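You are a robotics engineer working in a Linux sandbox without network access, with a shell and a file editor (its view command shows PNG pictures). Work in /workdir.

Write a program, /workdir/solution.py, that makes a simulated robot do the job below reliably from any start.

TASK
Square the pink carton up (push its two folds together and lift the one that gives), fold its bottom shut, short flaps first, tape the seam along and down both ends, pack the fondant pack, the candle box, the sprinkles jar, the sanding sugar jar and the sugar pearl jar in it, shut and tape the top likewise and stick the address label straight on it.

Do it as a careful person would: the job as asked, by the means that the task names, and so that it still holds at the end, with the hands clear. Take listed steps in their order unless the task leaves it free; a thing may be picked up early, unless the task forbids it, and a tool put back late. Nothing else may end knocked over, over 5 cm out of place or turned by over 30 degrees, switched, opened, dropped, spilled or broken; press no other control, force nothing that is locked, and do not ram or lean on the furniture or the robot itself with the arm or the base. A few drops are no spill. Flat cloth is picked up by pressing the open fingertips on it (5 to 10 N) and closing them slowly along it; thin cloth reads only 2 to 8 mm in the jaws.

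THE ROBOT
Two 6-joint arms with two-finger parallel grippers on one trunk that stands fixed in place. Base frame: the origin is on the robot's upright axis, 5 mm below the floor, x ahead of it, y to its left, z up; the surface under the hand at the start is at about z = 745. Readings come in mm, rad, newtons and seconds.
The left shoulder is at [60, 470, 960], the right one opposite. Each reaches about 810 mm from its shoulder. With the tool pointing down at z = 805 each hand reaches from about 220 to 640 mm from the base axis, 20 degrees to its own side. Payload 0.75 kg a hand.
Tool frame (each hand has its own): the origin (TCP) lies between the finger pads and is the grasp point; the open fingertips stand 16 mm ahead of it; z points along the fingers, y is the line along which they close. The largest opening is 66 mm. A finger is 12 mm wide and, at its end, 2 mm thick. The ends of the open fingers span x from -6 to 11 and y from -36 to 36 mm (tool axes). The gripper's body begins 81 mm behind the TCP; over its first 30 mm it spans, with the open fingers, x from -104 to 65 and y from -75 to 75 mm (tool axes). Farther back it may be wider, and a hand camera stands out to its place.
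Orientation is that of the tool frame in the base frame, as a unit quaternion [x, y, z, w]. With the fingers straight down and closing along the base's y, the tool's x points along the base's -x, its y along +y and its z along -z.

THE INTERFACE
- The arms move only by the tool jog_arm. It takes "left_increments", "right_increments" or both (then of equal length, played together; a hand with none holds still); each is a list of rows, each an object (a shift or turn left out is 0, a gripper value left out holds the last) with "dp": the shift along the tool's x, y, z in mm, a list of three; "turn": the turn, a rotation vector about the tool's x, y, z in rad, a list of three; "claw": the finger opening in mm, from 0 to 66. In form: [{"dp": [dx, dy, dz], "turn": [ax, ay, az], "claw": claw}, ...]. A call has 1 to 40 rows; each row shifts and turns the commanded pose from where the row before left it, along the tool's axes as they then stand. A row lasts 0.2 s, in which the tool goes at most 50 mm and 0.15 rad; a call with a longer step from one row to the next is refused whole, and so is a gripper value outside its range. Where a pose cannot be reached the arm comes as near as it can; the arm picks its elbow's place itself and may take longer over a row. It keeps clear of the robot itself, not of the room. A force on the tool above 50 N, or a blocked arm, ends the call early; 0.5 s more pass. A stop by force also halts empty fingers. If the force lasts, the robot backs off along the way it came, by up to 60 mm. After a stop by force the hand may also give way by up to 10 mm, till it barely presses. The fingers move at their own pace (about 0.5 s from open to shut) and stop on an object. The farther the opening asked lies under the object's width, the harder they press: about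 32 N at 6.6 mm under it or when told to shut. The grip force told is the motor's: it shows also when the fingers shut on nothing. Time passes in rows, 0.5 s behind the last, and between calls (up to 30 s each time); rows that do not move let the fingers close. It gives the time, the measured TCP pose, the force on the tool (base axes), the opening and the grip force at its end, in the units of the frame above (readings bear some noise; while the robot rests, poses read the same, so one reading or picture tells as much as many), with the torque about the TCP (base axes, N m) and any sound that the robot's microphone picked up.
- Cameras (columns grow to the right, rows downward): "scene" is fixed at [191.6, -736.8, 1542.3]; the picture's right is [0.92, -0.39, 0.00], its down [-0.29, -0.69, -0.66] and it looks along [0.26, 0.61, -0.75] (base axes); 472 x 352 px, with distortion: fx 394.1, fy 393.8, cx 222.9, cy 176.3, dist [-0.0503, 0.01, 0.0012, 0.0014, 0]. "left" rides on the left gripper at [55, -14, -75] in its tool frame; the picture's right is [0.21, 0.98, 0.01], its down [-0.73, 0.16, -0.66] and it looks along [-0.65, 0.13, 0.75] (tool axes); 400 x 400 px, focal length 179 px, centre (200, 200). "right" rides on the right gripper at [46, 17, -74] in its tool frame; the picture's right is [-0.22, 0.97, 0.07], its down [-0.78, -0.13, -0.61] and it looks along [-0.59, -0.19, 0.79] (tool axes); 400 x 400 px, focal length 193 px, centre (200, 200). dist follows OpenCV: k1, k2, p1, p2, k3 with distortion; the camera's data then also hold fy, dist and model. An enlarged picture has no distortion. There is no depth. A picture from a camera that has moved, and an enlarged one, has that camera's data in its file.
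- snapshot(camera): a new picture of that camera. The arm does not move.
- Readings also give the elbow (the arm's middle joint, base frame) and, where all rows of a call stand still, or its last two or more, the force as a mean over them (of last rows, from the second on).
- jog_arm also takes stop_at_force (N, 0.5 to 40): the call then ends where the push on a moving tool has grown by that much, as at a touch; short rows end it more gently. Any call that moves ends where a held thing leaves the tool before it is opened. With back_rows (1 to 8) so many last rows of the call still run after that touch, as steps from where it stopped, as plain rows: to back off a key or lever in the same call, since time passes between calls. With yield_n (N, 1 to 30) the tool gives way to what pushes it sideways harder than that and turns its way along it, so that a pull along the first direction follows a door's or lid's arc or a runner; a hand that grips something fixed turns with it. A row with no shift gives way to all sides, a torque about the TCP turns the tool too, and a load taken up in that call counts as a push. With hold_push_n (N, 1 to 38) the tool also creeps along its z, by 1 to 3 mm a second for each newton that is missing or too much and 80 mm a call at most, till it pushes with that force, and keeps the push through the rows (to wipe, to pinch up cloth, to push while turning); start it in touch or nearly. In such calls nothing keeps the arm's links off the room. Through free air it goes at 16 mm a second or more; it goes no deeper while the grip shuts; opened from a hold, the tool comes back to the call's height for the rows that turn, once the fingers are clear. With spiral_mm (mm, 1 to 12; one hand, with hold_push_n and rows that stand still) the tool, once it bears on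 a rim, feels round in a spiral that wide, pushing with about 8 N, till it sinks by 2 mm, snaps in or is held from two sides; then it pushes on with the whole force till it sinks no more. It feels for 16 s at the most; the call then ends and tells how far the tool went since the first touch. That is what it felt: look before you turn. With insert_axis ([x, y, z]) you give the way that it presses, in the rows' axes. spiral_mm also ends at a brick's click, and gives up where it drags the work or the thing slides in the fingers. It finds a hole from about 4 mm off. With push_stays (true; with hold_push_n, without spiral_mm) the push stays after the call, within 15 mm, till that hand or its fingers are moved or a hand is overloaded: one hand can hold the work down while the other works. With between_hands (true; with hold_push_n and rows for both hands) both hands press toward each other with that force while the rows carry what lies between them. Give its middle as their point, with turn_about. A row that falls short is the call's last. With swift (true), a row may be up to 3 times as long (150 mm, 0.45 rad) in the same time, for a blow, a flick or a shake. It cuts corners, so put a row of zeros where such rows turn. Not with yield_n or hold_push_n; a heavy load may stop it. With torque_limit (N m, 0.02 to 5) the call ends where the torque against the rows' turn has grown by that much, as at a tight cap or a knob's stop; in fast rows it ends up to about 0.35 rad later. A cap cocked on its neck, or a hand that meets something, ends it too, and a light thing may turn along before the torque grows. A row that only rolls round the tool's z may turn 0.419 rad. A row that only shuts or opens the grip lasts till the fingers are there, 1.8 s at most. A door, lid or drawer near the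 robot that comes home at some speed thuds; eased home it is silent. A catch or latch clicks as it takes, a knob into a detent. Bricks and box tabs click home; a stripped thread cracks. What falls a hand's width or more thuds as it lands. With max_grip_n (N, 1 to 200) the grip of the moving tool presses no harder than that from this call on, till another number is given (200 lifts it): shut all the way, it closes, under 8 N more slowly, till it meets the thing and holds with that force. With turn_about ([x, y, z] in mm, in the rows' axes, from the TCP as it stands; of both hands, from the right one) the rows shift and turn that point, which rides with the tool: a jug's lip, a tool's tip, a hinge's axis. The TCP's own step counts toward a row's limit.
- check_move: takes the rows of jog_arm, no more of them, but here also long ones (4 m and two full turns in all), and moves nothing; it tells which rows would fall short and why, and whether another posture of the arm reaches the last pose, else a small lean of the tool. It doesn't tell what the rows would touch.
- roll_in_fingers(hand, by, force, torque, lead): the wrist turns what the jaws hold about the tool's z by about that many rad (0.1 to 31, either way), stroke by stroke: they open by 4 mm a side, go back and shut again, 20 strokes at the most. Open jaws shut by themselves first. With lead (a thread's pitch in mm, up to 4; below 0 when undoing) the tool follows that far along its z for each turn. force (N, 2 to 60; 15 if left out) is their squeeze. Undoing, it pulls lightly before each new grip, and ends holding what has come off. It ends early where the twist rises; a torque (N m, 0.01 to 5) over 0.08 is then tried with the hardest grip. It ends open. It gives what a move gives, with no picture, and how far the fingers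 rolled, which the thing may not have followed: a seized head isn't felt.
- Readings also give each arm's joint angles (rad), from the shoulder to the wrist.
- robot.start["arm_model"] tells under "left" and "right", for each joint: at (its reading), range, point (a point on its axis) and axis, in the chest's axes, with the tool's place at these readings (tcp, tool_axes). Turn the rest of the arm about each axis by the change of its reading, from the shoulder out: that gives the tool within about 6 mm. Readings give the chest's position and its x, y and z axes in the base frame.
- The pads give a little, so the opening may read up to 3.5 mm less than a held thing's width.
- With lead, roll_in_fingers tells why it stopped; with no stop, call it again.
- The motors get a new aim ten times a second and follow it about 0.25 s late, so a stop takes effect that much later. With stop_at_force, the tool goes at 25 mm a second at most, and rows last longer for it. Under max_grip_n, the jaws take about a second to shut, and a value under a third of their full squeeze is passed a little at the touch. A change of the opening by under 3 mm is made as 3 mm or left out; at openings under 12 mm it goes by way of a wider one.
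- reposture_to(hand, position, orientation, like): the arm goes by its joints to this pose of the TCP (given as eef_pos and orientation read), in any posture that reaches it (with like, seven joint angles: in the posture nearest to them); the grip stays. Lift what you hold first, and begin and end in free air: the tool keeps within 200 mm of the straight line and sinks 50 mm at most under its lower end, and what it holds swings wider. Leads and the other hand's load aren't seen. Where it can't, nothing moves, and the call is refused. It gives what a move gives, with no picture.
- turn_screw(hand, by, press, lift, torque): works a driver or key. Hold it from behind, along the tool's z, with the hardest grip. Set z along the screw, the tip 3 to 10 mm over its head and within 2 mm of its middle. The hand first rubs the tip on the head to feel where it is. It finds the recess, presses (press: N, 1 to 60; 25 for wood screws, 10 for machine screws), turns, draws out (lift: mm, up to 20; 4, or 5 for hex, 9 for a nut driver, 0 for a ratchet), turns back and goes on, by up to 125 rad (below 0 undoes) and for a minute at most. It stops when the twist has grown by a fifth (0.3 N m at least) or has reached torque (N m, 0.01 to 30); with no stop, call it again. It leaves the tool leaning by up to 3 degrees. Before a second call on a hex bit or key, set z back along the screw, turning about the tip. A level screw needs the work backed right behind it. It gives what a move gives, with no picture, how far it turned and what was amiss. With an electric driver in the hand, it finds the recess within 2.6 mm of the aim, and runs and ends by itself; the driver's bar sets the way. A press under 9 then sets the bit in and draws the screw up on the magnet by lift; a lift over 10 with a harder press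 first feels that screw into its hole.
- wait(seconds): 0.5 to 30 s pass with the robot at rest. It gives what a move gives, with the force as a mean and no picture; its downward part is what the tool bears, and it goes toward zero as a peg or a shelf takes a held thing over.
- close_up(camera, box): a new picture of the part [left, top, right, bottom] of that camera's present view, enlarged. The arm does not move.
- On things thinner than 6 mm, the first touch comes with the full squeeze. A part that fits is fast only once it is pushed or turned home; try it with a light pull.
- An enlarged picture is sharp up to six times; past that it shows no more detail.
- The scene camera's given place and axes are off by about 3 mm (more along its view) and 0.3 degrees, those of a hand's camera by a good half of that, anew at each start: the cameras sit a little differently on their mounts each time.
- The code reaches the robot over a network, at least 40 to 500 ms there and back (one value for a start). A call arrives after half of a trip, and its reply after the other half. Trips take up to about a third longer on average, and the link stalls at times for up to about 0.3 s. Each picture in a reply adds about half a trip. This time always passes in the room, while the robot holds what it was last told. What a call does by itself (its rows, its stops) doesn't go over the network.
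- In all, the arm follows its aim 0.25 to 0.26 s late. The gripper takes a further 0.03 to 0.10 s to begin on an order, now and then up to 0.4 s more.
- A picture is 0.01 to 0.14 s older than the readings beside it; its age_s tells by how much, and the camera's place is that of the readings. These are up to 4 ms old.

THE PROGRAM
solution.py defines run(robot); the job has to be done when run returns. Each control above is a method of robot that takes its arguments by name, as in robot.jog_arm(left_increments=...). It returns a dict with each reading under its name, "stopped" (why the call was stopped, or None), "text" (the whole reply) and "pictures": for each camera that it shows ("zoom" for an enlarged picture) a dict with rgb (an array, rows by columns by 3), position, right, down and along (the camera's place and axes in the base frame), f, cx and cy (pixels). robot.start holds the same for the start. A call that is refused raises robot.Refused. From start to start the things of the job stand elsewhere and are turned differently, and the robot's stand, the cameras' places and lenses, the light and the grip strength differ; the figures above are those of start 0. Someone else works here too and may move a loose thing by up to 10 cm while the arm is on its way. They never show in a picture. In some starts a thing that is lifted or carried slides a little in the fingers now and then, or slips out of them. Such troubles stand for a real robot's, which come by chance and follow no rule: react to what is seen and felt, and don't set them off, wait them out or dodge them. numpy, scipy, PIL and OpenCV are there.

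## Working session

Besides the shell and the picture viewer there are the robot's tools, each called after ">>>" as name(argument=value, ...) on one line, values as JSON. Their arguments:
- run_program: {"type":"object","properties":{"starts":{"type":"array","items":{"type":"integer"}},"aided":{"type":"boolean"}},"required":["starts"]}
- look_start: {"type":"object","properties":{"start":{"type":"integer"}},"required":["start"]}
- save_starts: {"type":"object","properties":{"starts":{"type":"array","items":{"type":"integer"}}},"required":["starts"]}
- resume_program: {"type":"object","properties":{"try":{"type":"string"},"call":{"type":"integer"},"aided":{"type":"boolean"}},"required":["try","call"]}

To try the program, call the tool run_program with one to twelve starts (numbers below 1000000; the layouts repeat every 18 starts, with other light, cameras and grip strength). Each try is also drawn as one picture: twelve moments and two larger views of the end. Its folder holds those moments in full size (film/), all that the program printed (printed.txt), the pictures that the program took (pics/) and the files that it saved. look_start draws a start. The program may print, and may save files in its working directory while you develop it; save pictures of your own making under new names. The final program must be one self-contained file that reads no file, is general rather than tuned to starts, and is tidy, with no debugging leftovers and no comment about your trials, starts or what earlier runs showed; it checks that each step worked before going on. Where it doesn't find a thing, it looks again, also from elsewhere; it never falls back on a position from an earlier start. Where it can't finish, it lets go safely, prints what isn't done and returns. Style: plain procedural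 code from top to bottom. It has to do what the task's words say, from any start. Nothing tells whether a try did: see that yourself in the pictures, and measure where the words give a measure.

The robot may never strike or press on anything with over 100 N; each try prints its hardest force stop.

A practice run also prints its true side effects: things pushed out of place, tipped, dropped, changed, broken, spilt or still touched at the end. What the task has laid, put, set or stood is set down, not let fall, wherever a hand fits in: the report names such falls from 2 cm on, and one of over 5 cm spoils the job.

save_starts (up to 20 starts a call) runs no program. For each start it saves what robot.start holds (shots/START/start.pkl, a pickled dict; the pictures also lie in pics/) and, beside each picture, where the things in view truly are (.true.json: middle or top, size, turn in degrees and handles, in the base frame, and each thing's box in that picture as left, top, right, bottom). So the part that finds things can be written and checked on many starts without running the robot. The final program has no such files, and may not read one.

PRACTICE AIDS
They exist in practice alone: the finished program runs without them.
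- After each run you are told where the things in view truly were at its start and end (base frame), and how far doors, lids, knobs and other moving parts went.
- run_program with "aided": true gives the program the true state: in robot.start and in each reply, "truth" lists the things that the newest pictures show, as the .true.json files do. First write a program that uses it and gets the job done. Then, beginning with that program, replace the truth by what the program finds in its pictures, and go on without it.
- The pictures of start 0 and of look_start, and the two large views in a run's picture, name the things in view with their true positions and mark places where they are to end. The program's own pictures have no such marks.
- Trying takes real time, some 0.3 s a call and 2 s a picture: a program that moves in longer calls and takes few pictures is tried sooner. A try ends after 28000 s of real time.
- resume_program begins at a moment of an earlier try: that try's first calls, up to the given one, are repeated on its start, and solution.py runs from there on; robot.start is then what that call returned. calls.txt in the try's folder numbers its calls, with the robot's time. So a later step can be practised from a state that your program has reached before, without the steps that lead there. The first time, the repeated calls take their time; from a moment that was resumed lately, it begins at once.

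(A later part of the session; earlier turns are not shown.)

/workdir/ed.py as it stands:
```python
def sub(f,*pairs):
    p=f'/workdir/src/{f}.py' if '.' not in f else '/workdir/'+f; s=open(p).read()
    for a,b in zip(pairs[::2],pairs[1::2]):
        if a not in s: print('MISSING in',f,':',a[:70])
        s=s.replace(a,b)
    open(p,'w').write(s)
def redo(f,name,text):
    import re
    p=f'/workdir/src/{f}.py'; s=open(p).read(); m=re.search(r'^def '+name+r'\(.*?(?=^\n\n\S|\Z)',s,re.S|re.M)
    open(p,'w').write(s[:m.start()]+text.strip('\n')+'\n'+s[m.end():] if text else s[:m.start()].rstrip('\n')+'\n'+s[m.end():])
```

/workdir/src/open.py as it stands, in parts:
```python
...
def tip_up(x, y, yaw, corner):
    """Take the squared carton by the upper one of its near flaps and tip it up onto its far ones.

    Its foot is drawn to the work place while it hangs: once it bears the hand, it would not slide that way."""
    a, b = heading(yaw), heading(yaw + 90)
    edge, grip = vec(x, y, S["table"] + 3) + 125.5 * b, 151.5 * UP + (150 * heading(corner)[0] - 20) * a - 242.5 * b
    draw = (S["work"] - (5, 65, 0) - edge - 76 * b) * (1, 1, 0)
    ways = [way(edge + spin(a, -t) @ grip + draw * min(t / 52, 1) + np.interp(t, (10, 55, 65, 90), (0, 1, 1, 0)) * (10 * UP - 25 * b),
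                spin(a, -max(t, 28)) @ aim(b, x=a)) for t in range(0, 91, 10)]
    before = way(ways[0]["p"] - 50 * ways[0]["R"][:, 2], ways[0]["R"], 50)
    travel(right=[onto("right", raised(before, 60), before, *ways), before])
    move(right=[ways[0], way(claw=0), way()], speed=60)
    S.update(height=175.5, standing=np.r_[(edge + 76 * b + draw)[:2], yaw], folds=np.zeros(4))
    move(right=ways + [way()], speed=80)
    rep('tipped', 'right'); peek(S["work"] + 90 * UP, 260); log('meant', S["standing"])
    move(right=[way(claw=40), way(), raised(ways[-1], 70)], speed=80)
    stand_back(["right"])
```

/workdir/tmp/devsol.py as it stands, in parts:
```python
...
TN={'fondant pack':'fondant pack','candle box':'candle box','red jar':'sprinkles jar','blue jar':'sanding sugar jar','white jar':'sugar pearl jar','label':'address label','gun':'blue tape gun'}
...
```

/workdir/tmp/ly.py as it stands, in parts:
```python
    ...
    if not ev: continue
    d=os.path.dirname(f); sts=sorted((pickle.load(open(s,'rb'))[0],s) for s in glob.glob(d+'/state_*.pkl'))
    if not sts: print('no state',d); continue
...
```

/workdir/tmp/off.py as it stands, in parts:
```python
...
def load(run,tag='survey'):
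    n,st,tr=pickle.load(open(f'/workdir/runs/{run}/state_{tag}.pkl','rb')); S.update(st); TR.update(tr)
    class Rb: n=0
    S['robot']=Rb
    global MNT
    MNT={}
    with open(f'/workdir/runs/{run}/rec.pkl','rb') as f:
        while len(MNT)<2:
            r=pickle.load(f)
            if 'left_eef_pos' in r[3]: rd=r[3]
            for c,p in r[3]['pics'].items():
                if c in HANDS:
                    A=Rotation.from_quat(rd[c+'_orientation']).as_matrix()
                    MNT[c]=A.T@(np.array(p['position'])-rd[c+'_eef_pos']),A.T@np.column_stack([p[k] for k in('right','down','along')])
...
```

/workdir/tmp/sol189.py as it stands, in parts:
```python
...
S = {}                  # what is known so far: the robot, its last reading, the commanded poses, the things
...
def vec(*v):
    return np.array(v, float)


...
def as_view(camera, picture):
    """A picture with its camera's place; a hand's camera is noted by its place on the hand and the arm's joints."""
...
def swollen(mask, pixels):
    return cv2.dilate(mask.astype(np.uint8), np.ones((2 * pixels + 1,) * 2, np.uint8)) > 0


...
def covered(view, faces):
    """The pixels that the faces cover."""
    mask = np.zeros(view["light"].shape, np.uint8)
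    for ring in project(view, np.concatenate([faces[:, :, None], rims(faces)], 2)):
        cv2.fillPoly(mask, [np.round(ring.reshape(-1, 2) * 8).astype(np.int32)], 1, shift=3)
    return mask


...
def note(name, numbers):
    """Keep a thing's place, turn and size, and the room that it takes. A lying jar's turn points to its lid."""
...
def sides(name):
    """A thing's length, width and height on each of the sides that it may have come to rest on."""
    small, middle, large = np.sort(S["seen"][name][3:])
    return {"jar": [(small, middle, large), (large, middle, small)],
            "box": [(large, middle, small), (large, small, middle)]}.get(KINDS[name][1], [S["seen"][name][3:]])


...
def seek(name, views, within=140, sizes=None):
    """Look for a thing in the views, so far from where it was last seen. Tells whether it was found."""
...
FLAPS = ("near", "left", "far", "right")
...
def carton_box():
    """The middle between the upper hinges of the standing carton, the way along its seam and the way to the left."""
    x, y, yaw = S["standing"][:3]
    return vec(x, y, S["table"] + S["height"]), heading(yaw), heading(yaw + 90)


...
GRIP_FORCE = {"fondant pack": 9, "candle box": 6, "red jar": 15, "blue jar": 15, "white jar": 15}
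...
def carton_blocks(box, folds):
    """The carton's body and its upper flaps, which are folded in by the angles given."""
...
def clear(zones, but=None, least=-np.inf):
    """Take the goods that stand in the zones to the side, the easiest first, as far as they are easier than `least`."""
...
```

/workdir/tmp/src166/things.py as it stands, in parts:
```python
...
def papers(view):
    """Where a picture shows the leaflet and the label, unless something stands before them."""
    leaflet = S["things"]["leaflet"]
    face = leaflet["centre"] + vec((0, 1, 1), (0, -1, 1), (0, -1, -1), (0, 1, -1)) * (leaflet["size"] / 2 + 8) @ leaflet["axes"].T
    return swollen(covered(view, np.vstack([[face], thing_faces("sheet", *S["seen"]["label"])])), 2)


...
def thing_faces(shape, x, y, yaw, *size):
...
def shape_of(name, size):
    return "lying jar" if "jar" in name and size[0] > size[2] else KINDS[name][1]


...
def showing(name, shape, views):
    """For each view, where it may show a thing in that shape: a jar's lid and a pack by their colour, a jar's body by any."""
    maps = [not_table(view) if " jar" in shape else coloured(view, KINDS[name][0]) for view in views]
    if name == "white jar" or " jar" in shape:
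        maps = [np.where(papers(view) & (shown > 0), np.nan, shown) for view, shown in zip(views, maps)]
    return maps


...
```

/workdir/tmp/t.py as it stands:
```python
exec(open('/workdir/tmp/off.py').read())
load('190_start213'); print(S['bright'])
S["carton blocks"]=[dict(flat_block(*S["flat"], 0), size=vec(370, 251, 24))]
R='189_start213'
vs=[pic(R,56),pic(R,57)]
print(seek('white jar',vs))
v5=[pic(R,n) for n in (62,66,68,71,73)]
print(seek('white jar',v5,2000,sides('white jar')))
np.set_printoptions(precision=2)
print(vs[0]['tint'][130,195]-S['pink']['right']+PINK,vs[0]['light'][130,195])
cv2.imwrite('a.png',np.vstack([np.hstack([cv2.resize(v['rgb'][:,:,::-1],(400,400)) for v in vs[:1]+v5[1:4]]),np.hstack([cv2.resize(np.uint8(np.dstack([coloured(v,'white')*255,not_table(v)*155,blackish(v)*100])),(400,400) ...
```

View /workdir/tmp/a.png

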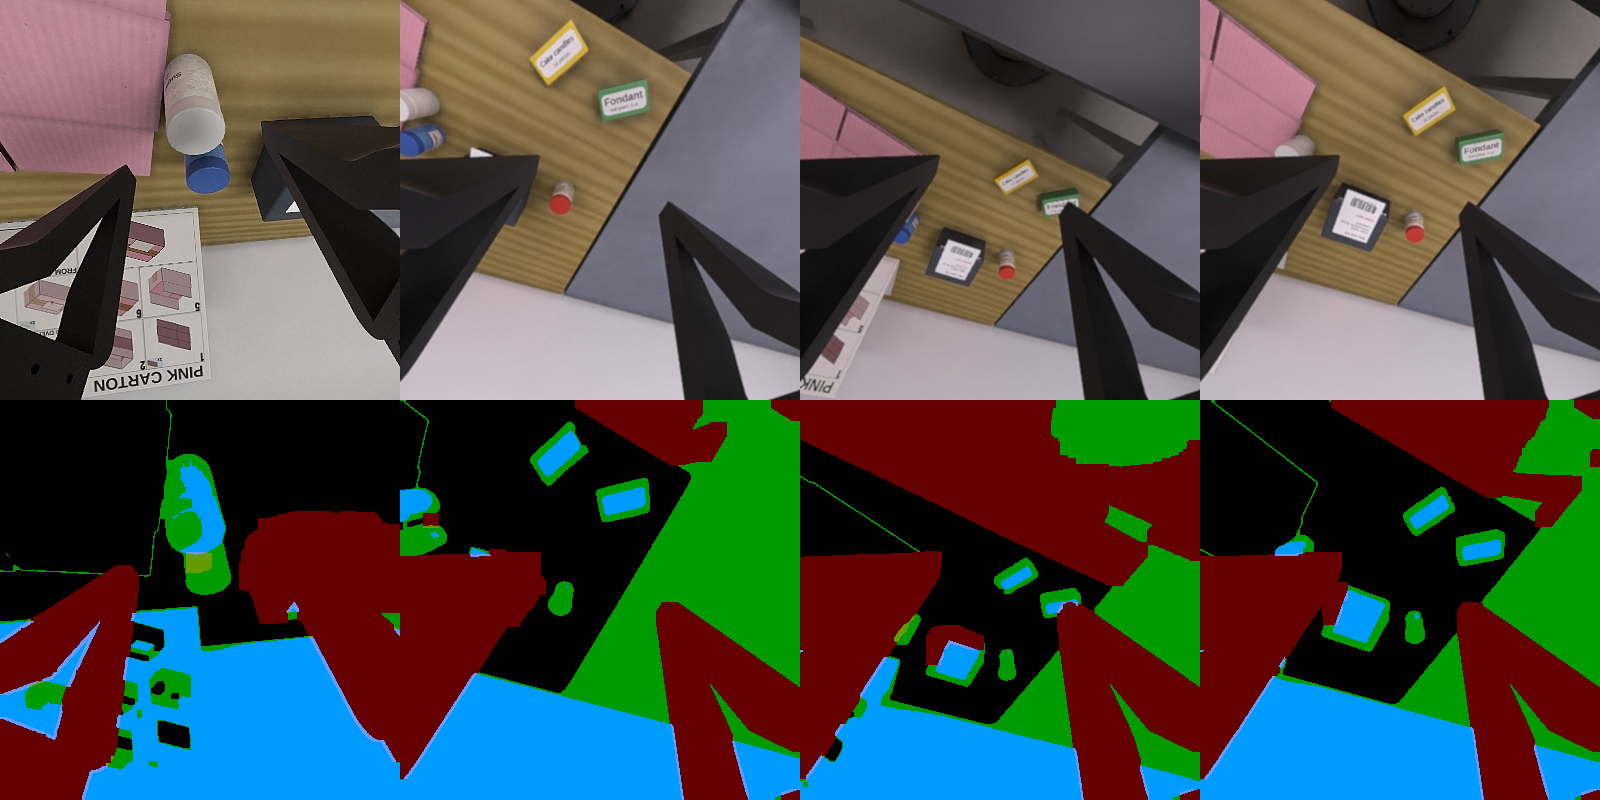

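```bash
cd /workdir && cp src/things.py tmp/things_old.py && cat > tmp/e.py <<'E'
from ed import *
redo('things','papers','''
def explained(view, but):
    """Where a picture shows the leaflet, the label and all goods but one, unless something stands before them."""
    leaflet = S["things"]["leaflet"]
    faces = [[leaflet["centre"] + vec((0, 1, 1), (0, -1, 1), (0, -1, -1), (0, 1, -1)) * (leaflet["size"] / 2 + 8) @ leaflet["axes"].T]]
    for name in {"label", *GRIP_FORCE}.intersection(S["things"]) - {but}:
        shape = shape_of(name, S["seen"][name][3:])
        faces.append(thing_faces("whole jar" if shape == "jar" else shape, *S["seen"][name]))
    return swollen(covered(view, np.vstack(faces)), 2)
''')
sub('things','papers(view) &','explained(view, name) &')
E
PYTHONPATH=. python3 tmp/e.py; grep -n "papers" src/*.py; grep -l "lying jar" runs/*/log.txt | wc -l; grep -c "lying jar" $(grep -l "lying jar" runs/*/log.txt) | tr '\n' ' '; nproc
```

```text
24
runs/131_start3/log.txt:10 runs/131_start8/log.txt:2 runs/135_start35/log.txt:20 runs/136_start34/log.txt:4 runs/138_start34/log.txt:6 runs/139_start35/log.txt:9 runs/142_start36/log.txt:1 runs/144_start55/log.txt:1 runs/144_start60/log.txt:1 runs/144_start63/log.txt:1 runs/144_start69/log.txt:1 runs/146_start64/log.txt:5 runs/148_start73/log.txt:14 runs/148_start82/log.txt:1 runs/148_start87/log.txt:4 runs/150_start111/log.txt:2 runs/155_start103/log.txt:4 runs/163_start129/log.txt:1 runs/165_start129/log.txt:3 runs/171_start125/log.txt:1 runs/171_start149/log.txt:1 runs/183_start172/log.txt:1 runs/183_start175/log.txt:2 runs/183_start179/log.txt:6 2
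```

```bash
cd /workdir && cat > tmp/reg.py <<'E'
exec(open('/workdir/tmp/off.py').read())
import re,subprocess
log=lambda *a:None
seen_log=lambda *a:None
new_explained=explained
def old_explained(view,but):
    leaflet = S["things"]["leaflet"]
    face = leaflet["centre"] + vec((0, 1, 1), (0, -1, 1), (0, -1, -1), (0, 1, -1)) * (leaflet["size"] / 2 + 8) @ leaflet["axes"].T
    return swollen(covered(view, np.vstack([[face], thing_faces("sheet", *S["seen"]["label"])])), 2)
_ag=agreement; AG=[]
def agreement(*a):
    r=_ag(*a); AG.append(round(float(r[0]-r[1]),2)); return r
def cases(d):
    L=open(d+'/log.txt').read().split('\n'); ns=[]
    for i,l in enumerate(L):
        m=re.match(r'\[(\d+)\] seen (\w+ jar).*lying jar',l)
        if m and L[i-1].startswith(f'[{m[1]}] seen {m[2]}'): ns.append((int(m[1]),m[2]))
    if not ns or not os.path.exists(d+'/rec.pkl'): return
    rec={}
    with open(d+'/rec.pkl','rb') as f:
        try:
            while True: r=pickle.load(f); rec[r[0]]=r
        except EOFError: pass
    sts=[pickle.load(open(f,'rb')) for f in glob.glob(d+'/state_*.pkl')]
    if not sts: return
    for n,name in ns[:4]:
        _,st,tr=min(sts,key=lambda s:abs(s[0]-n)+500*(s[0]>n)); st=copy.deepcopy(st); S.clear(); S.update(st)
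        if name not in S['seen']: continue
        T={}; views=[]
        for k in sorted(rec):
            if k>n: break
            r=rec[k]
            for t in r[3].get('truth') or []: T[t['name']]=t
            if 'left_eef_pos' in r[3]: S['reading']=r[3]
            if k>n-14:
                for c,p in r[3]['pics'].items():
                    im=cv2.imread(f'{d}/p{k:04d}.png')
                    if im is not None and c!='zoom': views.append(as_view(c,dict(p,rgb=im[:,:,::-1].copy())))
        views=views[-5:]
        if len(views)<5 or TN[name] not in T: continue
        if 'height' in S: S['carton blocks']=carton_blocks(carton_box(),dict(zip(FLAPS,S['standing'][4:]))) if not S['carton blocks'] else S['carton blocks']
        for o in GRIP_FORCE:
            if o!=name and TN[o] in T and o in S['seen']:
                t=T[TN[o]]; c=vec(*t['centre'])+S['gauge']
                if 'height' in S and np.linalg.norm(c[:2]-carton_box()[0][:2])<150 and c[1]<-140: S['things'].pop(o,None)
                else: note(o,np.r_[c[:2],t['yaw'],S['seen'][o][3:]])
        yield n,name,views,vec(*T[TN[name]]['centre'])+S['gauge'],T[TN[name]]['tilt']
for d in sorted(subprocess.getoutput('grep -l "lying jar" /workdir/runs/*/log.txt').split())[int(sys.argv[1])::2]:
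    d=d[:-8]
    try:
      for n,name,views,c,tilt in cases(d):
        out=[]
        for explained in (old_explained,new_explained):
            keep=copy.deepcopy((S['seen'],S['things'])); AG.clear()
            ok=seek(name,views,2000,sides(name)); s=S['seen'][name]
            out.append(f"{ok} {'L' if s[3]>s[5] else 'S'} err {np.linalg.norm(s[:2]-c[:2]):.0f} {AG[1:]}"); S['seen'],S['things']=keep
        print(d.split('/')[-1],n,name,'tilt',round(tilt),'|',' | '.join(out),flush=True)
    except Exception as e: print(d,repr(e)[:100])
E
python3 -W ignore tmp/reg.py 0 > tmp/r0.txt 2>&1 & python3 -W ignore tmp/reg.py 1 > tmp/r1.txt 2>&1; wait; cat tmp/r0.txt tmp/r1.txt | sort; python3 -W ignore tmp/t.py
```

```text
131_start3 535 white jar tilt 0 | True S err 1 [0.41, 0.3] | True S err 1 [0.41, 0.3]
131_start3 566 white jar tilt 0 | True S err 0 [0.43, 0.31] | True S err 0 [0.43, 0.31]
131_start3 597 white jar tilt 0 | True S err 0 [0.4, 0.29] | True S err 0 [0.4, 0.29]
131_start3 629 white jar tilt 0 | True S err 0 [0.41, 0.3] | True S err 0 [0.41, 0.3]
131_start8 450 red jar tilt 90 | True L err 2 [0.2, 0.92] | True L err 2 [0.2, 0.97]
135_start35 472 blue jar tilt 90 | True L err 1 [0.34, 0.83] | True L err 1 [0.4, 0.88]
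136_start34 1153 red jar tilt 90 | True L err 457 [-0.0, 0.48] | False S err 533 [0.0, 0.18]
136_start34 1191 red jar tilt 90 | False S err 533 [0.0, 0.38] | True L err 281 [0.0, 0.44]
136_start34 1201 red jar tilt 90 | False S err 533 [-0.02, 0.38] | False S err 533 [-0.02, 0.38]
139_start35 391 blue jar tilt 90 | True L err 1 [0.31, 0.78] | True L err 1 [0.38, 0.88]
139_start35 567 blue jar tilt 90 | True L err 1 [0.42, 0.68] | True L err 1 [0.42, 0.68]
139_start35 654 white jar tilt 90 | True L err 0 [0.61, 0.88] | True L err 0 [0.61, 0.88]
139_start35 692 white jar tilt 90 | True L err 0 [0.62, 0.87] | True L err 0 [0.62, 0.87]
142_start36 69 white jar tilt 0 | True S err 0 [0.82, 0.68] | True S err 0 [0.82, 0.68]
144_start55 62 red jar tilt 0 | True S err 3 [0.76, 0.39] | True S err 3 [0.77, 0.39]
144_start60 532 red jar tilt 0 | True S err 1 [0.71, 0.35] | True S err 1 [0.71, 0.35]
144_start63 525 white jar tilt 0 | True S err 2 [0.5, 0.39] | True S err 2 [0.5, 0.39]
144_start69 514 blue jar tilt 0 | True S err 4 [0.87, 0.48] | True S err 4 [0.87, 0.48]
146_start64 62 blue jar tilt 0 | True L err 15 [0.8, 0.52] | True L err 15 [0.8, 0.52]
146_start64 655 blue jar tilt 90 | True L err 2 [0.41, 0.62] | True L err 2 [0.41, 0.62]
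148_start73 725 white jar tilt 90 | True L err 2 [0.48, 0.74] | True L err 2 [0.46, 0.9]
148_start73 747 white jar tilt 90 | True L err 1 [0.39, 0.78] | True L err 1 [0.51, 0.94]
148_start73 769 white jar tilt 90 | True L err 4 [0.29, 0.78] | True L err 4 [0.39, 0.91]
148_start73 796 white jar tilt 90 | True L err 3 [0.28, 0.82] | True L err 3 [0.37, 0.96]
148_start82 61 blue jar tilt 0 | True S err 1 [0.63, 0.39] | True S err 1 [0.98, 0.69]
148_start87 587 blue jar tilt 0 | True S err 4 [0.92, 0.64] | True S err 4 [1.0, 0.71]
148_start87 92 blue jar tilt 90 | True L err 2 [0.41, 0.72] | True L err 2 [0.41, 0.72]
150_start111 574 white jar tilt 0 | True S err 0 [0.43, 0.34] | True S err 0 [0.43, 0.34]
150_start111 79 blue jar tilt 0 | True S err 1 [0.94, 0.67] | True S err 1 [0.94, 0.67]
155_start103 577 blue jar tilt 90 | True L err 2 [0.44, 0.6] | True L err 2 [0.44, 0.6]
155_start103 604 blue jar tilt 90 | True L err 2 [0.44, 0.6] | True L err 2 [0.44, 0.6]
163_start129 505 white jar tilt 90 | True L err 2 [0.53, 0.66] | True L err 2 [0.53, 0.66]
165_start129 506 white jar tilt 90 | True L err 2 [0.53, 0.66] | True L err 2 [0.53, 0.66]
171_start125 58 blue jar tilt 0 | True S err 0 [0.85, 0.62] | True S err 0 [0.94, 0.69]
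171_start149 61 white jar tilt 0 | True S err 6 [0.64, 0.48] | True S err 6 [0.66, 0.49]
183_start172 88 red jar tilt 0 | True S err 0 [0.49, 0.41] | True S err 0 [0.49, 0.41]
183_start175 436 red jar tilt 0 | True S err 2 [0.62, 0.39] | True S err 2 [0.62, 0.39]
183_start175 521 blue jar tilt 0 | True S err 2 [0.94, 0.59] | True S err 2 [0.94, 0.59]
183_start179 452 blue jar tilt 0 | True S err 1 [0.92, 0.28] | True S err 1 [0.92, 0.28]
183_start179 501 white jar tilt 90 | True L err 1 [0.38, 0.63] | True L err 1 [0.38, 0.63]
183_start179 553 white jar tilt 180 | True S err 0 [0.73, 0.31] | True S err 0 [0.73, 0.31]
{'scene': np.float32(205.35043), 'left': np.float32(189.63799), 'right': np.float32(184.97928)}
[0] seen white jar [517. -96. -90.] err [-1.1 -1.7  0. ] sc 0.27 [0.2 0.1] jar 0.30 0.07
False
[0] seen white jar [519. -95. -90.] err [ 1.6 -0.7  0. ] sc 0.60 [0.2 0.2] jar 0.48 0.09
[0] seen white jar [ 528. -108.  -57.] err [ 10.2 -13.7   0. ] sc 0.56 [0.3 0.3] lying jar 0.52 0.06
True
[ 0.02 -0.05] 136.12802
```

```bash
cd /workdir && python3 strip.py && cp solution.py tmp/sol191.py && wc solution.py && diff tmp/sol189.py solution.py; python3 -c "import ast;ast.parse(open('solution.py').read())"; python3 -m pyflakes solution.py 2>&1 | head
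```

```text
unused globals set()
S keys used once ['gun home']
2299 lines; longest 139 ; over 140: 0
  2298  15841 114566 solution.py
751,752c751,752
< def papers(view):
<     """Where a picture shows the leaflet and the label, unless something stands before them."""
---
> def explained(view, but):
>     """Where a picture shows the leaflet, the label and all goods but one, unless something stands before them."""
754,755c754,758
<     face = leaflet["centre"] + vec((0, 1, 1), (0, -1, 1), (0, -1, -1), (0, 1, -1)) * (leaflet["size"] / 2 + 8) @ leaflet["axes"].T
<     return swollen(covered(view, np.vstack([[face], thing_faces("sheet", *S["seen"]["label"])])), 2)
---
>     faces = [[leaflet["centre"] + vec((0, 1, 1), (0, -1, 1), (0, -1, -1), (0, 1, -1)) * (leaflet["size"] / 2 + 8) @ leaflet["axes"].T]]
>     for name in {"label", *GRIP_FORCE}.intersection(S["things"]) - {but}:
>         shape = shape_of(name, S["seen"][name][3:])
>         faces.append(thing_faces("whole jar" if shape == "jar" else shape, *S["seen"][name]))
>     return swollen(covered(view, np.vstack(faces)), 2)
826c829
<         maps = [np.where(papers(view) & (shown > 0), np.nan, shown) for view, shown in zip(views, maps)]
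---
>         maps = [np.where(explained(view, name) & (shown > 0), np.nan, shown) for view, shown in zip(views, maps)]
python3.13: No module named pyflakes
```

```bash
cd /workdir && grep -n "gun home" solution.py; sed -n 745,900p solution.py
```

```text
1923:    home, swing = S.setdefault("gun home", (S["seen"]["gun"], S["swing"]))
def not_table(view):
    """Where a picture shows something else than the table, the carton and the robot."""
    plain = likeness(view, S["wood"][view["camera"]], (0.09, 0.15)) + pink(view, 0.05)
    return np.float32(closed((plain < 0.3) | (sum(coloured(view, colour) for colour in ("red", "blue", "white")) > 0)))


def explained(view, but):
    """Where a picture shows the leaflet, the label and all goods but one, unless something stands before them."""
    leaflet = S["things"]["leaflet"]
    faces = [[leaflet["centre"] + vec((0, 1, 1), (0, -1, 1), (0, -1, -1), (0, 1, -1)) * (leaflet["size"] / 2 + 8) @ leaflet["axes"].T]]
    for name in {"label", *GRIP_FORCE}.intersection(S["things"]) - {but}:
        shape = shape_of(name, S["seen"][name][3:])
        faces.append(thing_faces("whole jar" if shape == "jar" else shape, *S["seen"][name]))
    return swollen(covered(view, np.vstack(faces)), 2)


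def prisms(shape, length, width, height):
    """The parts of a thing that bear its colour: each one's outline from above, its foot and its top."""
    square, circle = vec((1, 1), (-1, 1), (-1, -1), (1, -1)) / 2, 0.51 * np.array([heading(deg)[:2] for deg in range(0, 360, 30)])
    return {"sheet": [(square * (length, width), height - 0.2, height)], "box": [(square * (length, width), 0, height)],
            "jar": [(circle * length, height - 14, height)], "whole jar": [(0.97 * circle * length, 0, height)],
            "lying jar": [(square * (length, width * c), height * (1 - s) / 2, height * (1 + s) / 2)
                          for c, s, _ in map(heading, (15, 45, 75))],
            "gun": [(square * (length, width) + (4, 0), 14.5, height), (circle * 75 + (132, 27), 54, 55)]}[shape]


def thing_faces(shape, x, y, yaw, *size):
    faces = []
    for ring, foot, top in prisms(shape, *size):
        low, high = np.insert(ring, 2, foot, 1), np.insert(ring, 2, top, 1)
        faces += [(low[i - 1], low[i], high[i], high[i - 1]) for i in range(len(ring))]
        faces += [(high[i], high[i + 1], high[-i - 2], high[-i - 1]) for i in range(len(ring) // 2 - 1)]
    return np.array(faces) @ spin(UP, yaw).T + (x, y, S["table"])


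def shape_of(name, size):
    return "lying jar" if "jar" in name and size[0] > size[2] else KINDS[name][1]


def note(name, numbers):
    """Keep a thing's place, turn and size, and the room that it takes. A lying jar's turn points to its lid."""
    shape = shape_of(name, numbers[3:])
    numbers[2] = numbers[2] if shape in ("gun", "lying jar") else wrap(numbers[2], 180)
    numbers[4] = numbers[3] if shape == "jar" else numbers[4]
    S["seen"][name] = numbers
    foot, axes, (length, width, height) = vec(*numbers[:2], S["table"]), spin(UP, numbers[2]), numbers[3:]
    middle, size = {"leaflet": ((50, 0, 130), (10, 420, 297)), "label": ((14, 0, 37.5), (142, 120, 75)),
                    "gun": ((132, 27, 29), (112, 112, 58))}.get(name, ((0, 0, height / 2), (length + 1.5, width + 1.5, height)))
    S["things"][name] = block(foot + axes @ middle, axes @ spin(vec(0, 1, 0), 26 * (name == "leaflet")), size, shape in ("jar", "gun"))
    S["things"][name]["lying"] = shape == "lying jar"
    if name == "gun":
        S["things"]["handle"] = block(foot + 29 * UP, axes, (122, 22, 30))
        S["things"]["roller"] = block(foot + axes @ (195, -25, 29), axes, (105, 45, 58))


def likeliest(name, views, maps, size, allowed):
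    """The likeliest of the allowed places for a thing: how well it fits, its x and y, and its turn."""
    shape = shape_of(name, size)
    grid = plan_grid(S["table"] + (size[2] / 2 if shape == "lying jar" else size[2] - 3))
    hidden = [(blackish(view) | (pink(view) > 0.5) & ("height" in S)) & (name != "label") for view in views]
    plans = np.array([sample(np.where(behind & (shown == 0), np.nan, shown), project(view, grid))
                      for view, shown, behind in zip(views, maps, hidden)])
    plan, places = np.float32(np.nansum(plans, 0) / np.maximum(np.isfinite(plans).sum(0) + 0.2, min(len(views) / 2, 2.2))), []
    for yaw in range(-90, {"jar": -89, "gun": 270}.get(shape, 90), 10):
        body = np.zeros((121, 121), np.uint8)
        for ring, _, _ in prisms(shape, *size):
            cv2.fillConvexPoly(body, np.int32(480 + 2 * ring @ spin(UP, yaw)[1::-1, :2].T), 1, shift=3)
        border = swollen(body, 4) & ~swollen(body, 1)
        score = allowed * cv2.filter2D(plan, -1, np.float32(body / body.sum() - border / border.sum()), borderType=cv2.BORDER_CONSTANT)
        places.append((score.max(), *grid.reshape(-1, 3)[score.argmax(), :2], yaw))
    return max(places)


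def sides(name):
    """A thing's length, width and height on each of the sides that it may have come to rest on."""
    small, middle, large = np.sort(S["seen"][name][3:])
    return {"jar": [(small, middle, large), (large, middle, small)],
            "box": [(large, middle, small), (large, small, middle)]}.get(KINDS[name][1], [S["seen"][name][3:]])


def showing(name, shape, views):
    """For each view, where it may show a thing in that shape: a jar's lid and a pack by their colour, a jar's body by any."""
    maps = [not_table(view) if " jar" in shape else coloured(view, KINDS[name][0]) for view in views]
    if name == "white jar" or " jar" in shape:
        maps = [np.where(explained(view, name) & (shown > 0), np.nan, shown) for view, shown in zip(views, maps)]
    return maps


def seek(name, views, within=140, sizes=None):
    """Look for a thing in the views, so far from where it was last seen. Tells whether it was found."""
    colour, _, usual, spread = KINDS[name]
    grid, allowed, found = plan_grid(S["table"] + 15), S["top"].copy(), []
    if name in S["seen"]:
        usual, spread = S["seen"][name][3:], (0.01, 0.01, 0.01)
        allowed &= np.linalg.norm(grid[..., :2] - S["seen"][name][:2], axis=2) < within
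    if name not in ("leaflet", "gun") and (colour == "white" or sizes):
        allowed &= (gaps(grid + 55 * UP, [S["things"]["leaflet"]]) > 25) & (np.linalg.norm(grid[..., :2], axis=2) < FARTHEST)
    allowed &= gaps(grid, obstacles(name) if "jar" in name else S["carton blocks"]) > 5
    for size in sizes or [usual]:
        shape = shape_of(name, size)
        maps = showing(name, shape, views)
        score, *place = likeliest(name, views, maps, size, allowed)

        def scene(numbers):
            faces = thing_faces(shape, *numbers)
            return [(view, faces) for view in views]

        numbers, doubt = fit(scene, np.r_[place, size], np.r_[8, 8, 0.01 if shape == "jar" else 8, spread], maps, (6, 4, 3, 2))
        inside, around = agreement(views, maps, thing_faces(shape, *numbers))
        plain = {"jar": score > 0.42 if sizes else score > 0.52 and around < 0.18,
                 "lying jar": inside - around > 0.4}.get(shape, inside > 0.35)
        if shape == "jar" and sizes:
            inside, around = agreement(views, showing(name, "whole jar", views), thing_faces("whole jar", *numbers))
        if (plain or name not in S["seen"]) and score > 0.12 and doubt[:2].max() < 4 + 9 * (name == "leaflet"):
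            found.append((inside - around, numbers))
    if found:
        note(name, max(found, key=lambda one: one[0])[1])
        if shape_of(name, S["seen"][name][3:]) == "lying jar":
            find_lid(name, views)
    return bool(found)


def find_lid(name, views):
    """Turn what is noted of a lying jar round if its other end shows more of the lid's colour."""
    thing, hue = S["things"][name], {"red": (1, 0), "blue": (0, 1), "white": (-1, 1)}[KINDS[name][0]]
    ends = lattice((0.32, 0.46, 4), (-0.2, 0.2, 5), (0.45, 0, 1)) * vec([(1, 1, 1)], [(-1, 1, 1)])
    ends = thing["centre"] + ends * thing["size"] @ thing["axes"].T
    lid, foot = np.array([np.median(sample(np.where(blackish(view), np.nan, view["tint"] @ hue), project(view, ends)), 1)
                          for view in views]).T
    note(name, S["seen"][name] + (0, 0, 180 * (np.nansum(foot - lid) > 0.02), 0, 0, 0))


def look_for(name, hand):
    """Find a thing anew from where the hand is, or else from elsewhere. Tells whether the hand could stay."""
    views, just_found = [snap(hand), snap("scene")], S.pop("found", None) == name
    if seek(name, views):
        if KINDS[name][1] == "box":
            seek(name, [enlarged(views[0], S["things"][name]["centre"], 80)], 40)
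        return True
    if not just_found:
        search(name)
    return just_found


def search(name):
    """Look all over the table for a thing that has been moved or has fallen."""
    travel(**{hand: aloft(hand, *aimed(hand), 250) for hand in HANDS})
    stand_back()
    for hand in ("right",) if name == "gun" else HANDS:
        views = []
        for x, y in ((300, 330), (420, 200), (260, 40), (380, 60)):
            place = vec(x, SIDE[hand] * y - 170 * (hand == "right"), S["table"])
            travel(**{hand: onto(hand, looking(place + 330 * UP, place + (100, 0, 0), 0))})
            views.append(snap(hand))
        stand_back([hand])
        if seek(name, views + [snap("scene")], 2000, sides(name)):
```

>>> run_program(starts=[231,216,217,218,219,220,221,222,223,224,225,226])

```text
start 231: the program ran to its end; ended at 1354 s after 723 calls; force stops 0; side effects: none; picture: runs/191_start231/film.png
truly, at the start (base frame, mm): fondant pack middle [389.0, 227.0, 749.0], turned 123.0 degrees; pink carton inside top [442.0, -212.0, 811.0], turned -107.0 degrees; candle box middle [366.0, 110.0, 744.0], turned 145.0 degrees; sprinkles jar middle [599.0, 181.0, 768.0], turned -33.0 degrees; sanding sugar jar middle [572.0, -87.0, 768.0], turned 169.0 degrees; sugar pearl jar middle [514.0, -96.0, 768.0], turned -19.0 degrees; address label middle [595.0, 52.0, 807.0], turned -94.0 degrees; pink carton back wall middle [441.0, -368.0, 743.0], turned to 178.0 degrees (shut 90.0, open 0.0); pink carton back bottom flap middle [356.0, -342.0, 743.0], turned to 0.0 degrees (shut 90.0, open 0.0); pink carton front bottom flap middle [400.0, -199.0, 734.0], turned to 0.0 degrees (shut 90.0, open 0.0); pink carton left wall middle [495.0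, -191.0, 741.0], turned to 2.0 degrees (shut 90.0, open 0.0); pink carton left bottom flap middle [413.0, -166.0, 741.0], turned to 0.0 degrees (shut 90.0, open 0.0); pink carton back top flap middle [526.0, -394.0, 743.0], turned to 0.0 degrees (shut 90.0, open 0.0); pink carton front top flap middle [570.0, -250.0, 734.0], turned to 0.0 degrees (shut 90.0, open 0.0); pink carton left top flap middle [576.0, -216.0, 741.0], turned to 0.0 degrees (shut 90.0, open 0.0); blue tape gun middle [472.0, -618.0, 761.0], turned 24.0 degrees
truly, at the end (base frame, mm): pink carton middle [404.0, -240.0, 785.0], turned 164.0 degrees; address label middle [433.0, -155.0, 837.0], turned -103.0 degrees; pink carton front top flap middle [415.0, -203.0, 835.0], turned to 90.3 degrees (shut 90.0, open 0.0); pink carton right top flap middle [354.0, -144.0, 831.0], turned to 90.0 degrees (shut 90.0, open 0.0); pink carton back top flap middle [433.0, -128.0, 835.0], turned to 90.3 degrees (shut 90.0, open 0.0); pink carton back wall middle [444.0, -92.0, 785.0], turned to 91.5 degrees (shut 90.0, open 0.0); pink carton right wall middle [317.0, -134.0, 785.0], turned to 88.5 degrees (shut 90.0, open 0.0); pink carton left top flap middle [494.0, -187.0, 831.0], turned to 90.0 degrees (shut 90.0, open 0.0); label feeder middle [621.0, 50.0, 770.0], turned -94.0 degrees; pink carton left wall middle [531.0, -197.0, 785.0], turned to 88.5 degrees (shut 90.0, open 0.0); blue tape gun middle [471.0, -620.0, 761.0], turned 20.0 degrees
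truly, parts that move: pink carton back wall turns from 90 (shut) to 0 (open) degrees: 178 at the start, 45 to 178 on the way, 91.5 at the end; pink carton back bottom flap turns from 90 (shut) to 0 (open) degrees: 0 at the start, -0.9 to 90.3 on the way, 90 at the end; pink carton front bottom flap turns from 90 (shut) to 0 (open) degrees: 0 at the start, -1.4 to 90.4 on the way, 90 at the end; pink carton left wall turns from 90 (shut) to 0 (open) degrees: 2 at the start, 2 to 135 on the way, 88.5 at the end; pink carton left bottom flap turns from 90 (shut) to 0 (open) degrees: 0 at the start, -0.3 to 112 on the way, 89.7 at the end; pink carton back top flap turns from 90 (shut) to 0 (open) degrees: 0 at the start, -110.5 to 90.3 on the way, 90.3 at the end; pink carton front top flap turns from 90 (shut) to 0 (open) degrees: 0 at the start, -101.7 to 90.3 on the way, 90.3 at the end; pink carton left top flap turns from 90 (shut) to 0 (open) degrees: 0 at the start, -93 to 106 on the way, 90 at the end
The carton is packed, taped and labelled.

start 216: the program ran to its end; ended at 1220 s after 695 calls; force stops 0; side effects: none; picture: runs/191_start216/film.png
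truly, at the start (base frame, mm): fondant pack middle [335.0, 125.0, 762.0], turned 91.0 degrees; pink carton inside top [444.0, -167.0, 823.0], turned -100.0 degrees; candle box middle [331.0, 8.0, 757.0], turned -79.0 degrees; sprinkles jar middle [350.0, 213.0, 781.0], turned 161.0 degrees; sanding sugar jar middle [493.0, 210.0, 781.0], turned -149.0 degrees; sugar pearl jar middle [492.0, -29.0, 781.0], turned 38.0 degrees; address label middle [577.0, 89.0, 820.0], turned -91.0 degrees; pink carton back bottom flap middle [374.0, -307.0, 756.0], turned to 0.0 degrees (shut 90.0, open 0.0); pink carton front bottom flap middle [401.0, -159.0, 747.0], turned to 0.0 degrees (shut 90.0, open 0.0); pink carton left bottom flap middle [411.0, -125.0, 753.0], turned to 0.0 degrees (shut 90.0, open 0.0); pink carton back wall middle [462.0, -322.0, 756.0], turned to 178.0 degrees (shut 90.0, open 0.0); pink carton left wall middle [494.0, -140.0, 753.0], turned to 2.0 degrees (shut 90.0, open 0.0); pink carton back top flap middle [549.0, -338.0, 756.0], turned to 0.0 degrees (shut 90.0, open 0.0); pink carton left top flap middle [578.0, -155.0, 753.0], turned to 0.0 degrees (shut 90.0, open 0.0); pink carton front top flap middle [575.0, -190.0, 747.0], turned to 0.0 degrees (shut 90.0, open 0.0)
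truly, at the end (base frame, mm): pink carton middle [406.0, -237.0, 797.0], turned 165.0 degrees; address label middle [439.0, -145.0, 850.0], turned -104.0 degrees; pink carton front top flap middle [416.0, -200.0, 848.0], turned to 90.2 degrees (shut 90.0, open 0.0); pink carton right top flap middle [357.0, -146.0, 844.0], turned to 90.0 degrees (shut 90.0, open 0.0); pink carton back top flap middle [442.0, -127.0, 848.0], turned to 90.3 degrees (shut 90.0, open 0.0); pink carton back wall middle [451.0, -90.0, 797.0], turned to 87.9 degrees (shut 90.0, open 0.0); pink carton right wall middle [321.0, -134.0, 797.0], turned to 92.1 degrees (shut 90.0, open 0.0); pink carton left top flap middle [500.0, -181.0, 844.0], turned to 90.0 degrees (shut 90.0, open 0.0); label feeder middle [603.0, 88.0, 782.0], turned -91.0 degrees; pink carton left wall middle [537.0, -192.0, 797.0], turned to 92.1 degrees (shut 90.0, open 0.0); blue tape gun middle [488.0, -601.0, 774.0], turned 41.0 degrees
truly, parts that move: pink carton back bottom flap turns from 90 (shut) to 0 (open) degrees: 0 at the start, -2.8 to 90.3 on the way, 90 at the end; pink carton front bottom flap turns from 90 (shut) to 0 (open) degrees: 0 at the start, -0.5 to 90.3 on the way, 90 at the end; pink carton left bottom flap turns from 90 (shut) to 0 (open) degrees: 0 at the start, -0.4 to 104.8 on the way, 89.7 at the end; pink carton back wall turns from 90 (shut) to 0 (open) degrees: 178 at the start, 45 to 178 on the way, 87.9 at the end; pink carton left wall turns from 90 (shut) to 0 (open) degrees: 2 at the start, 2 to 135 on the way, 92.1 at the end; pink carton back top flap turns from 90 (shut) to 0 (open) degrees: 0 at the start, -109.6 to 90.3 on the way, 90.3 at the end; pink carton left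 top flap turns from 90 (shut) to 0 (open) degrees: 0 at the start, -92.1 to 104.8 on the way, 90 at the end; pink carton front top flap turns from 90 (shut) to 0 (open) degrees: 0 at the start, -98.3 to 90.3 on the way, 90.2 at the end
The carton is packed, taped and labelled.

start 217: the program ran to its end; ended at 1289 s after 731 calls; force stops 0; side effects: none; picture: runs/191_start217/film.png
truly, at the start (base frame, mm): pink carton middle [431.0, -185.0, 736.0], turned -88.0 degrees; fondant pack middle [353.0, 140.0, 750.0], turned -71.0 degrees; pink carton inside top [387.0, -186.0, 812.0], turned -88.0 degrees; candle box middle [511.0, 8.0, 747.0], turned 154.0 degrees; sprinkles jar middle [305.0, -38.0, 768.0], turned 50.0 degrees; sanding sugar jar middle [304.0, 281.0, 768.0], turned -28.0 degrees; sugar pearl jar middle [390.0, 57.0, 768.0], turned 79.0 degrees; address label middle [454.0, 171.0, 809.0], turned -67.0 degrees; label feeder middle [477.0, 181.0, 771.0], turned -67.0 degrees; pink carton left bottom flap middle [345.0, -153.0, 742.0], turned to 0.0 degrees (shut 90.0, open 0.0); pink carton front bottom flap middle [343.0, -188.0, 736.0], turned to 0.0 degrees (shut 90.0, open 0.0); pink carton back bottom flap middle [348.0, -338.0, 745.0], turned to 0.0 degrees (shut 90.0, open 0.0); pink carton left wall middle [430.0, -149.0, 742.0], turned to 2.0 degrees (shut 90.0, open 0.0); pink carton back wall middle [437.0, -334.0, 745.0], turned to 178.0 degrees (shut 90.0, open 0.0); pink carton right bottom flap middle [354.0, -373.0, 738.0], turned to -0.0 degrees (shut 90.0, open 0.0); pink carton right wall middle [438.0, -370.0, 738.0], turned to 2.0 degrees (shut 90.0, open 0.0)
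truly, at the end (base frame, mm): pink carton middle [396.0, -246.0, 786.0], turned 162.0 degrees; address label middle [426.0, -170.0, 839.0], turned -108.0 degrees; label feeder middle [477.0, 181.0, 771.0], turned -67.0 degrees; pink carton front top flap middle [407.0, -210.0, 837.0], turned to 90.2 degrees (shut 90.0, open 0.0); pink carton right top flap middle [349.0, -151.0, 833.0], turned to 90.0 degrees (shut 90.0, open 0.0); pink carton back top flap middle [431.0, -136.0, 837.0], turned to 90.3 degrees (shut 90.0, open 0.0); pink carton back wall middle [443.0, -100.0, 786.0], turned to 89.9 degrees (shut 90.0, open 0.0); pink carton right wall middle [313.0, -139.0, 786.0], turned to 90.1 degrees (shut 90.0, open 0.0); pink carton left top flap middle [490.0, -196.0, 833.0], turned to 90.0 degrees (shut 90.0, open 0.0); pink carton left wall middle [526.0, -207.0, 786.0], turned to 90.1 degrees (shut 90.0, open 0.0)
truly, parts that move: pink carton left bottom flap turns from 90 (shut) to 0 (open) degrees: 0 at the start, -2 to 106.8 on the way, 89.7 at the end; pink carton front bottom flap turns from 90 (shut) to 0 (open) degrees: 0 at the start, -1.4 to 90.3 on the way, 90 at the end; pink carton back bottom flap turns from 90 (shut) to 0 (open) degrees: 0 at the start, 0 to 90.3 on the way, 90 at the end; pink carton left wall turns from 90 (shut) to 0 (open) degrees: 2 at the start, 2 to 135 on the way, 90.1 at the end; pink carton back wall turns from 90 (shut) to 0 (open) degrees: 178 at the start, 45 to 178 on the way, 89.9 at the end; pink carton right bottom flap turns from 90 (shut) to 0 (open) degrees: -0 at the start, -0.1 to 157.3 on the way, 89.7 at the end; pink carton right wall turns from 90 (shut) to 0 (open) degrees: 2 at the start,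 2 to 135 on the way, 90.1 at the end; pink carton left top flap turns from 90 (shut) to 0 (open) degrees: 0 at the start, -92.9 to 107.5 on the way, 90 at the end
The carton is packed, taped and labelled.

start 218: the program ran to its end; ended at 1207 s after 664 calls; force stops 0; side effects: none; picture: runs/191_start218/film.png
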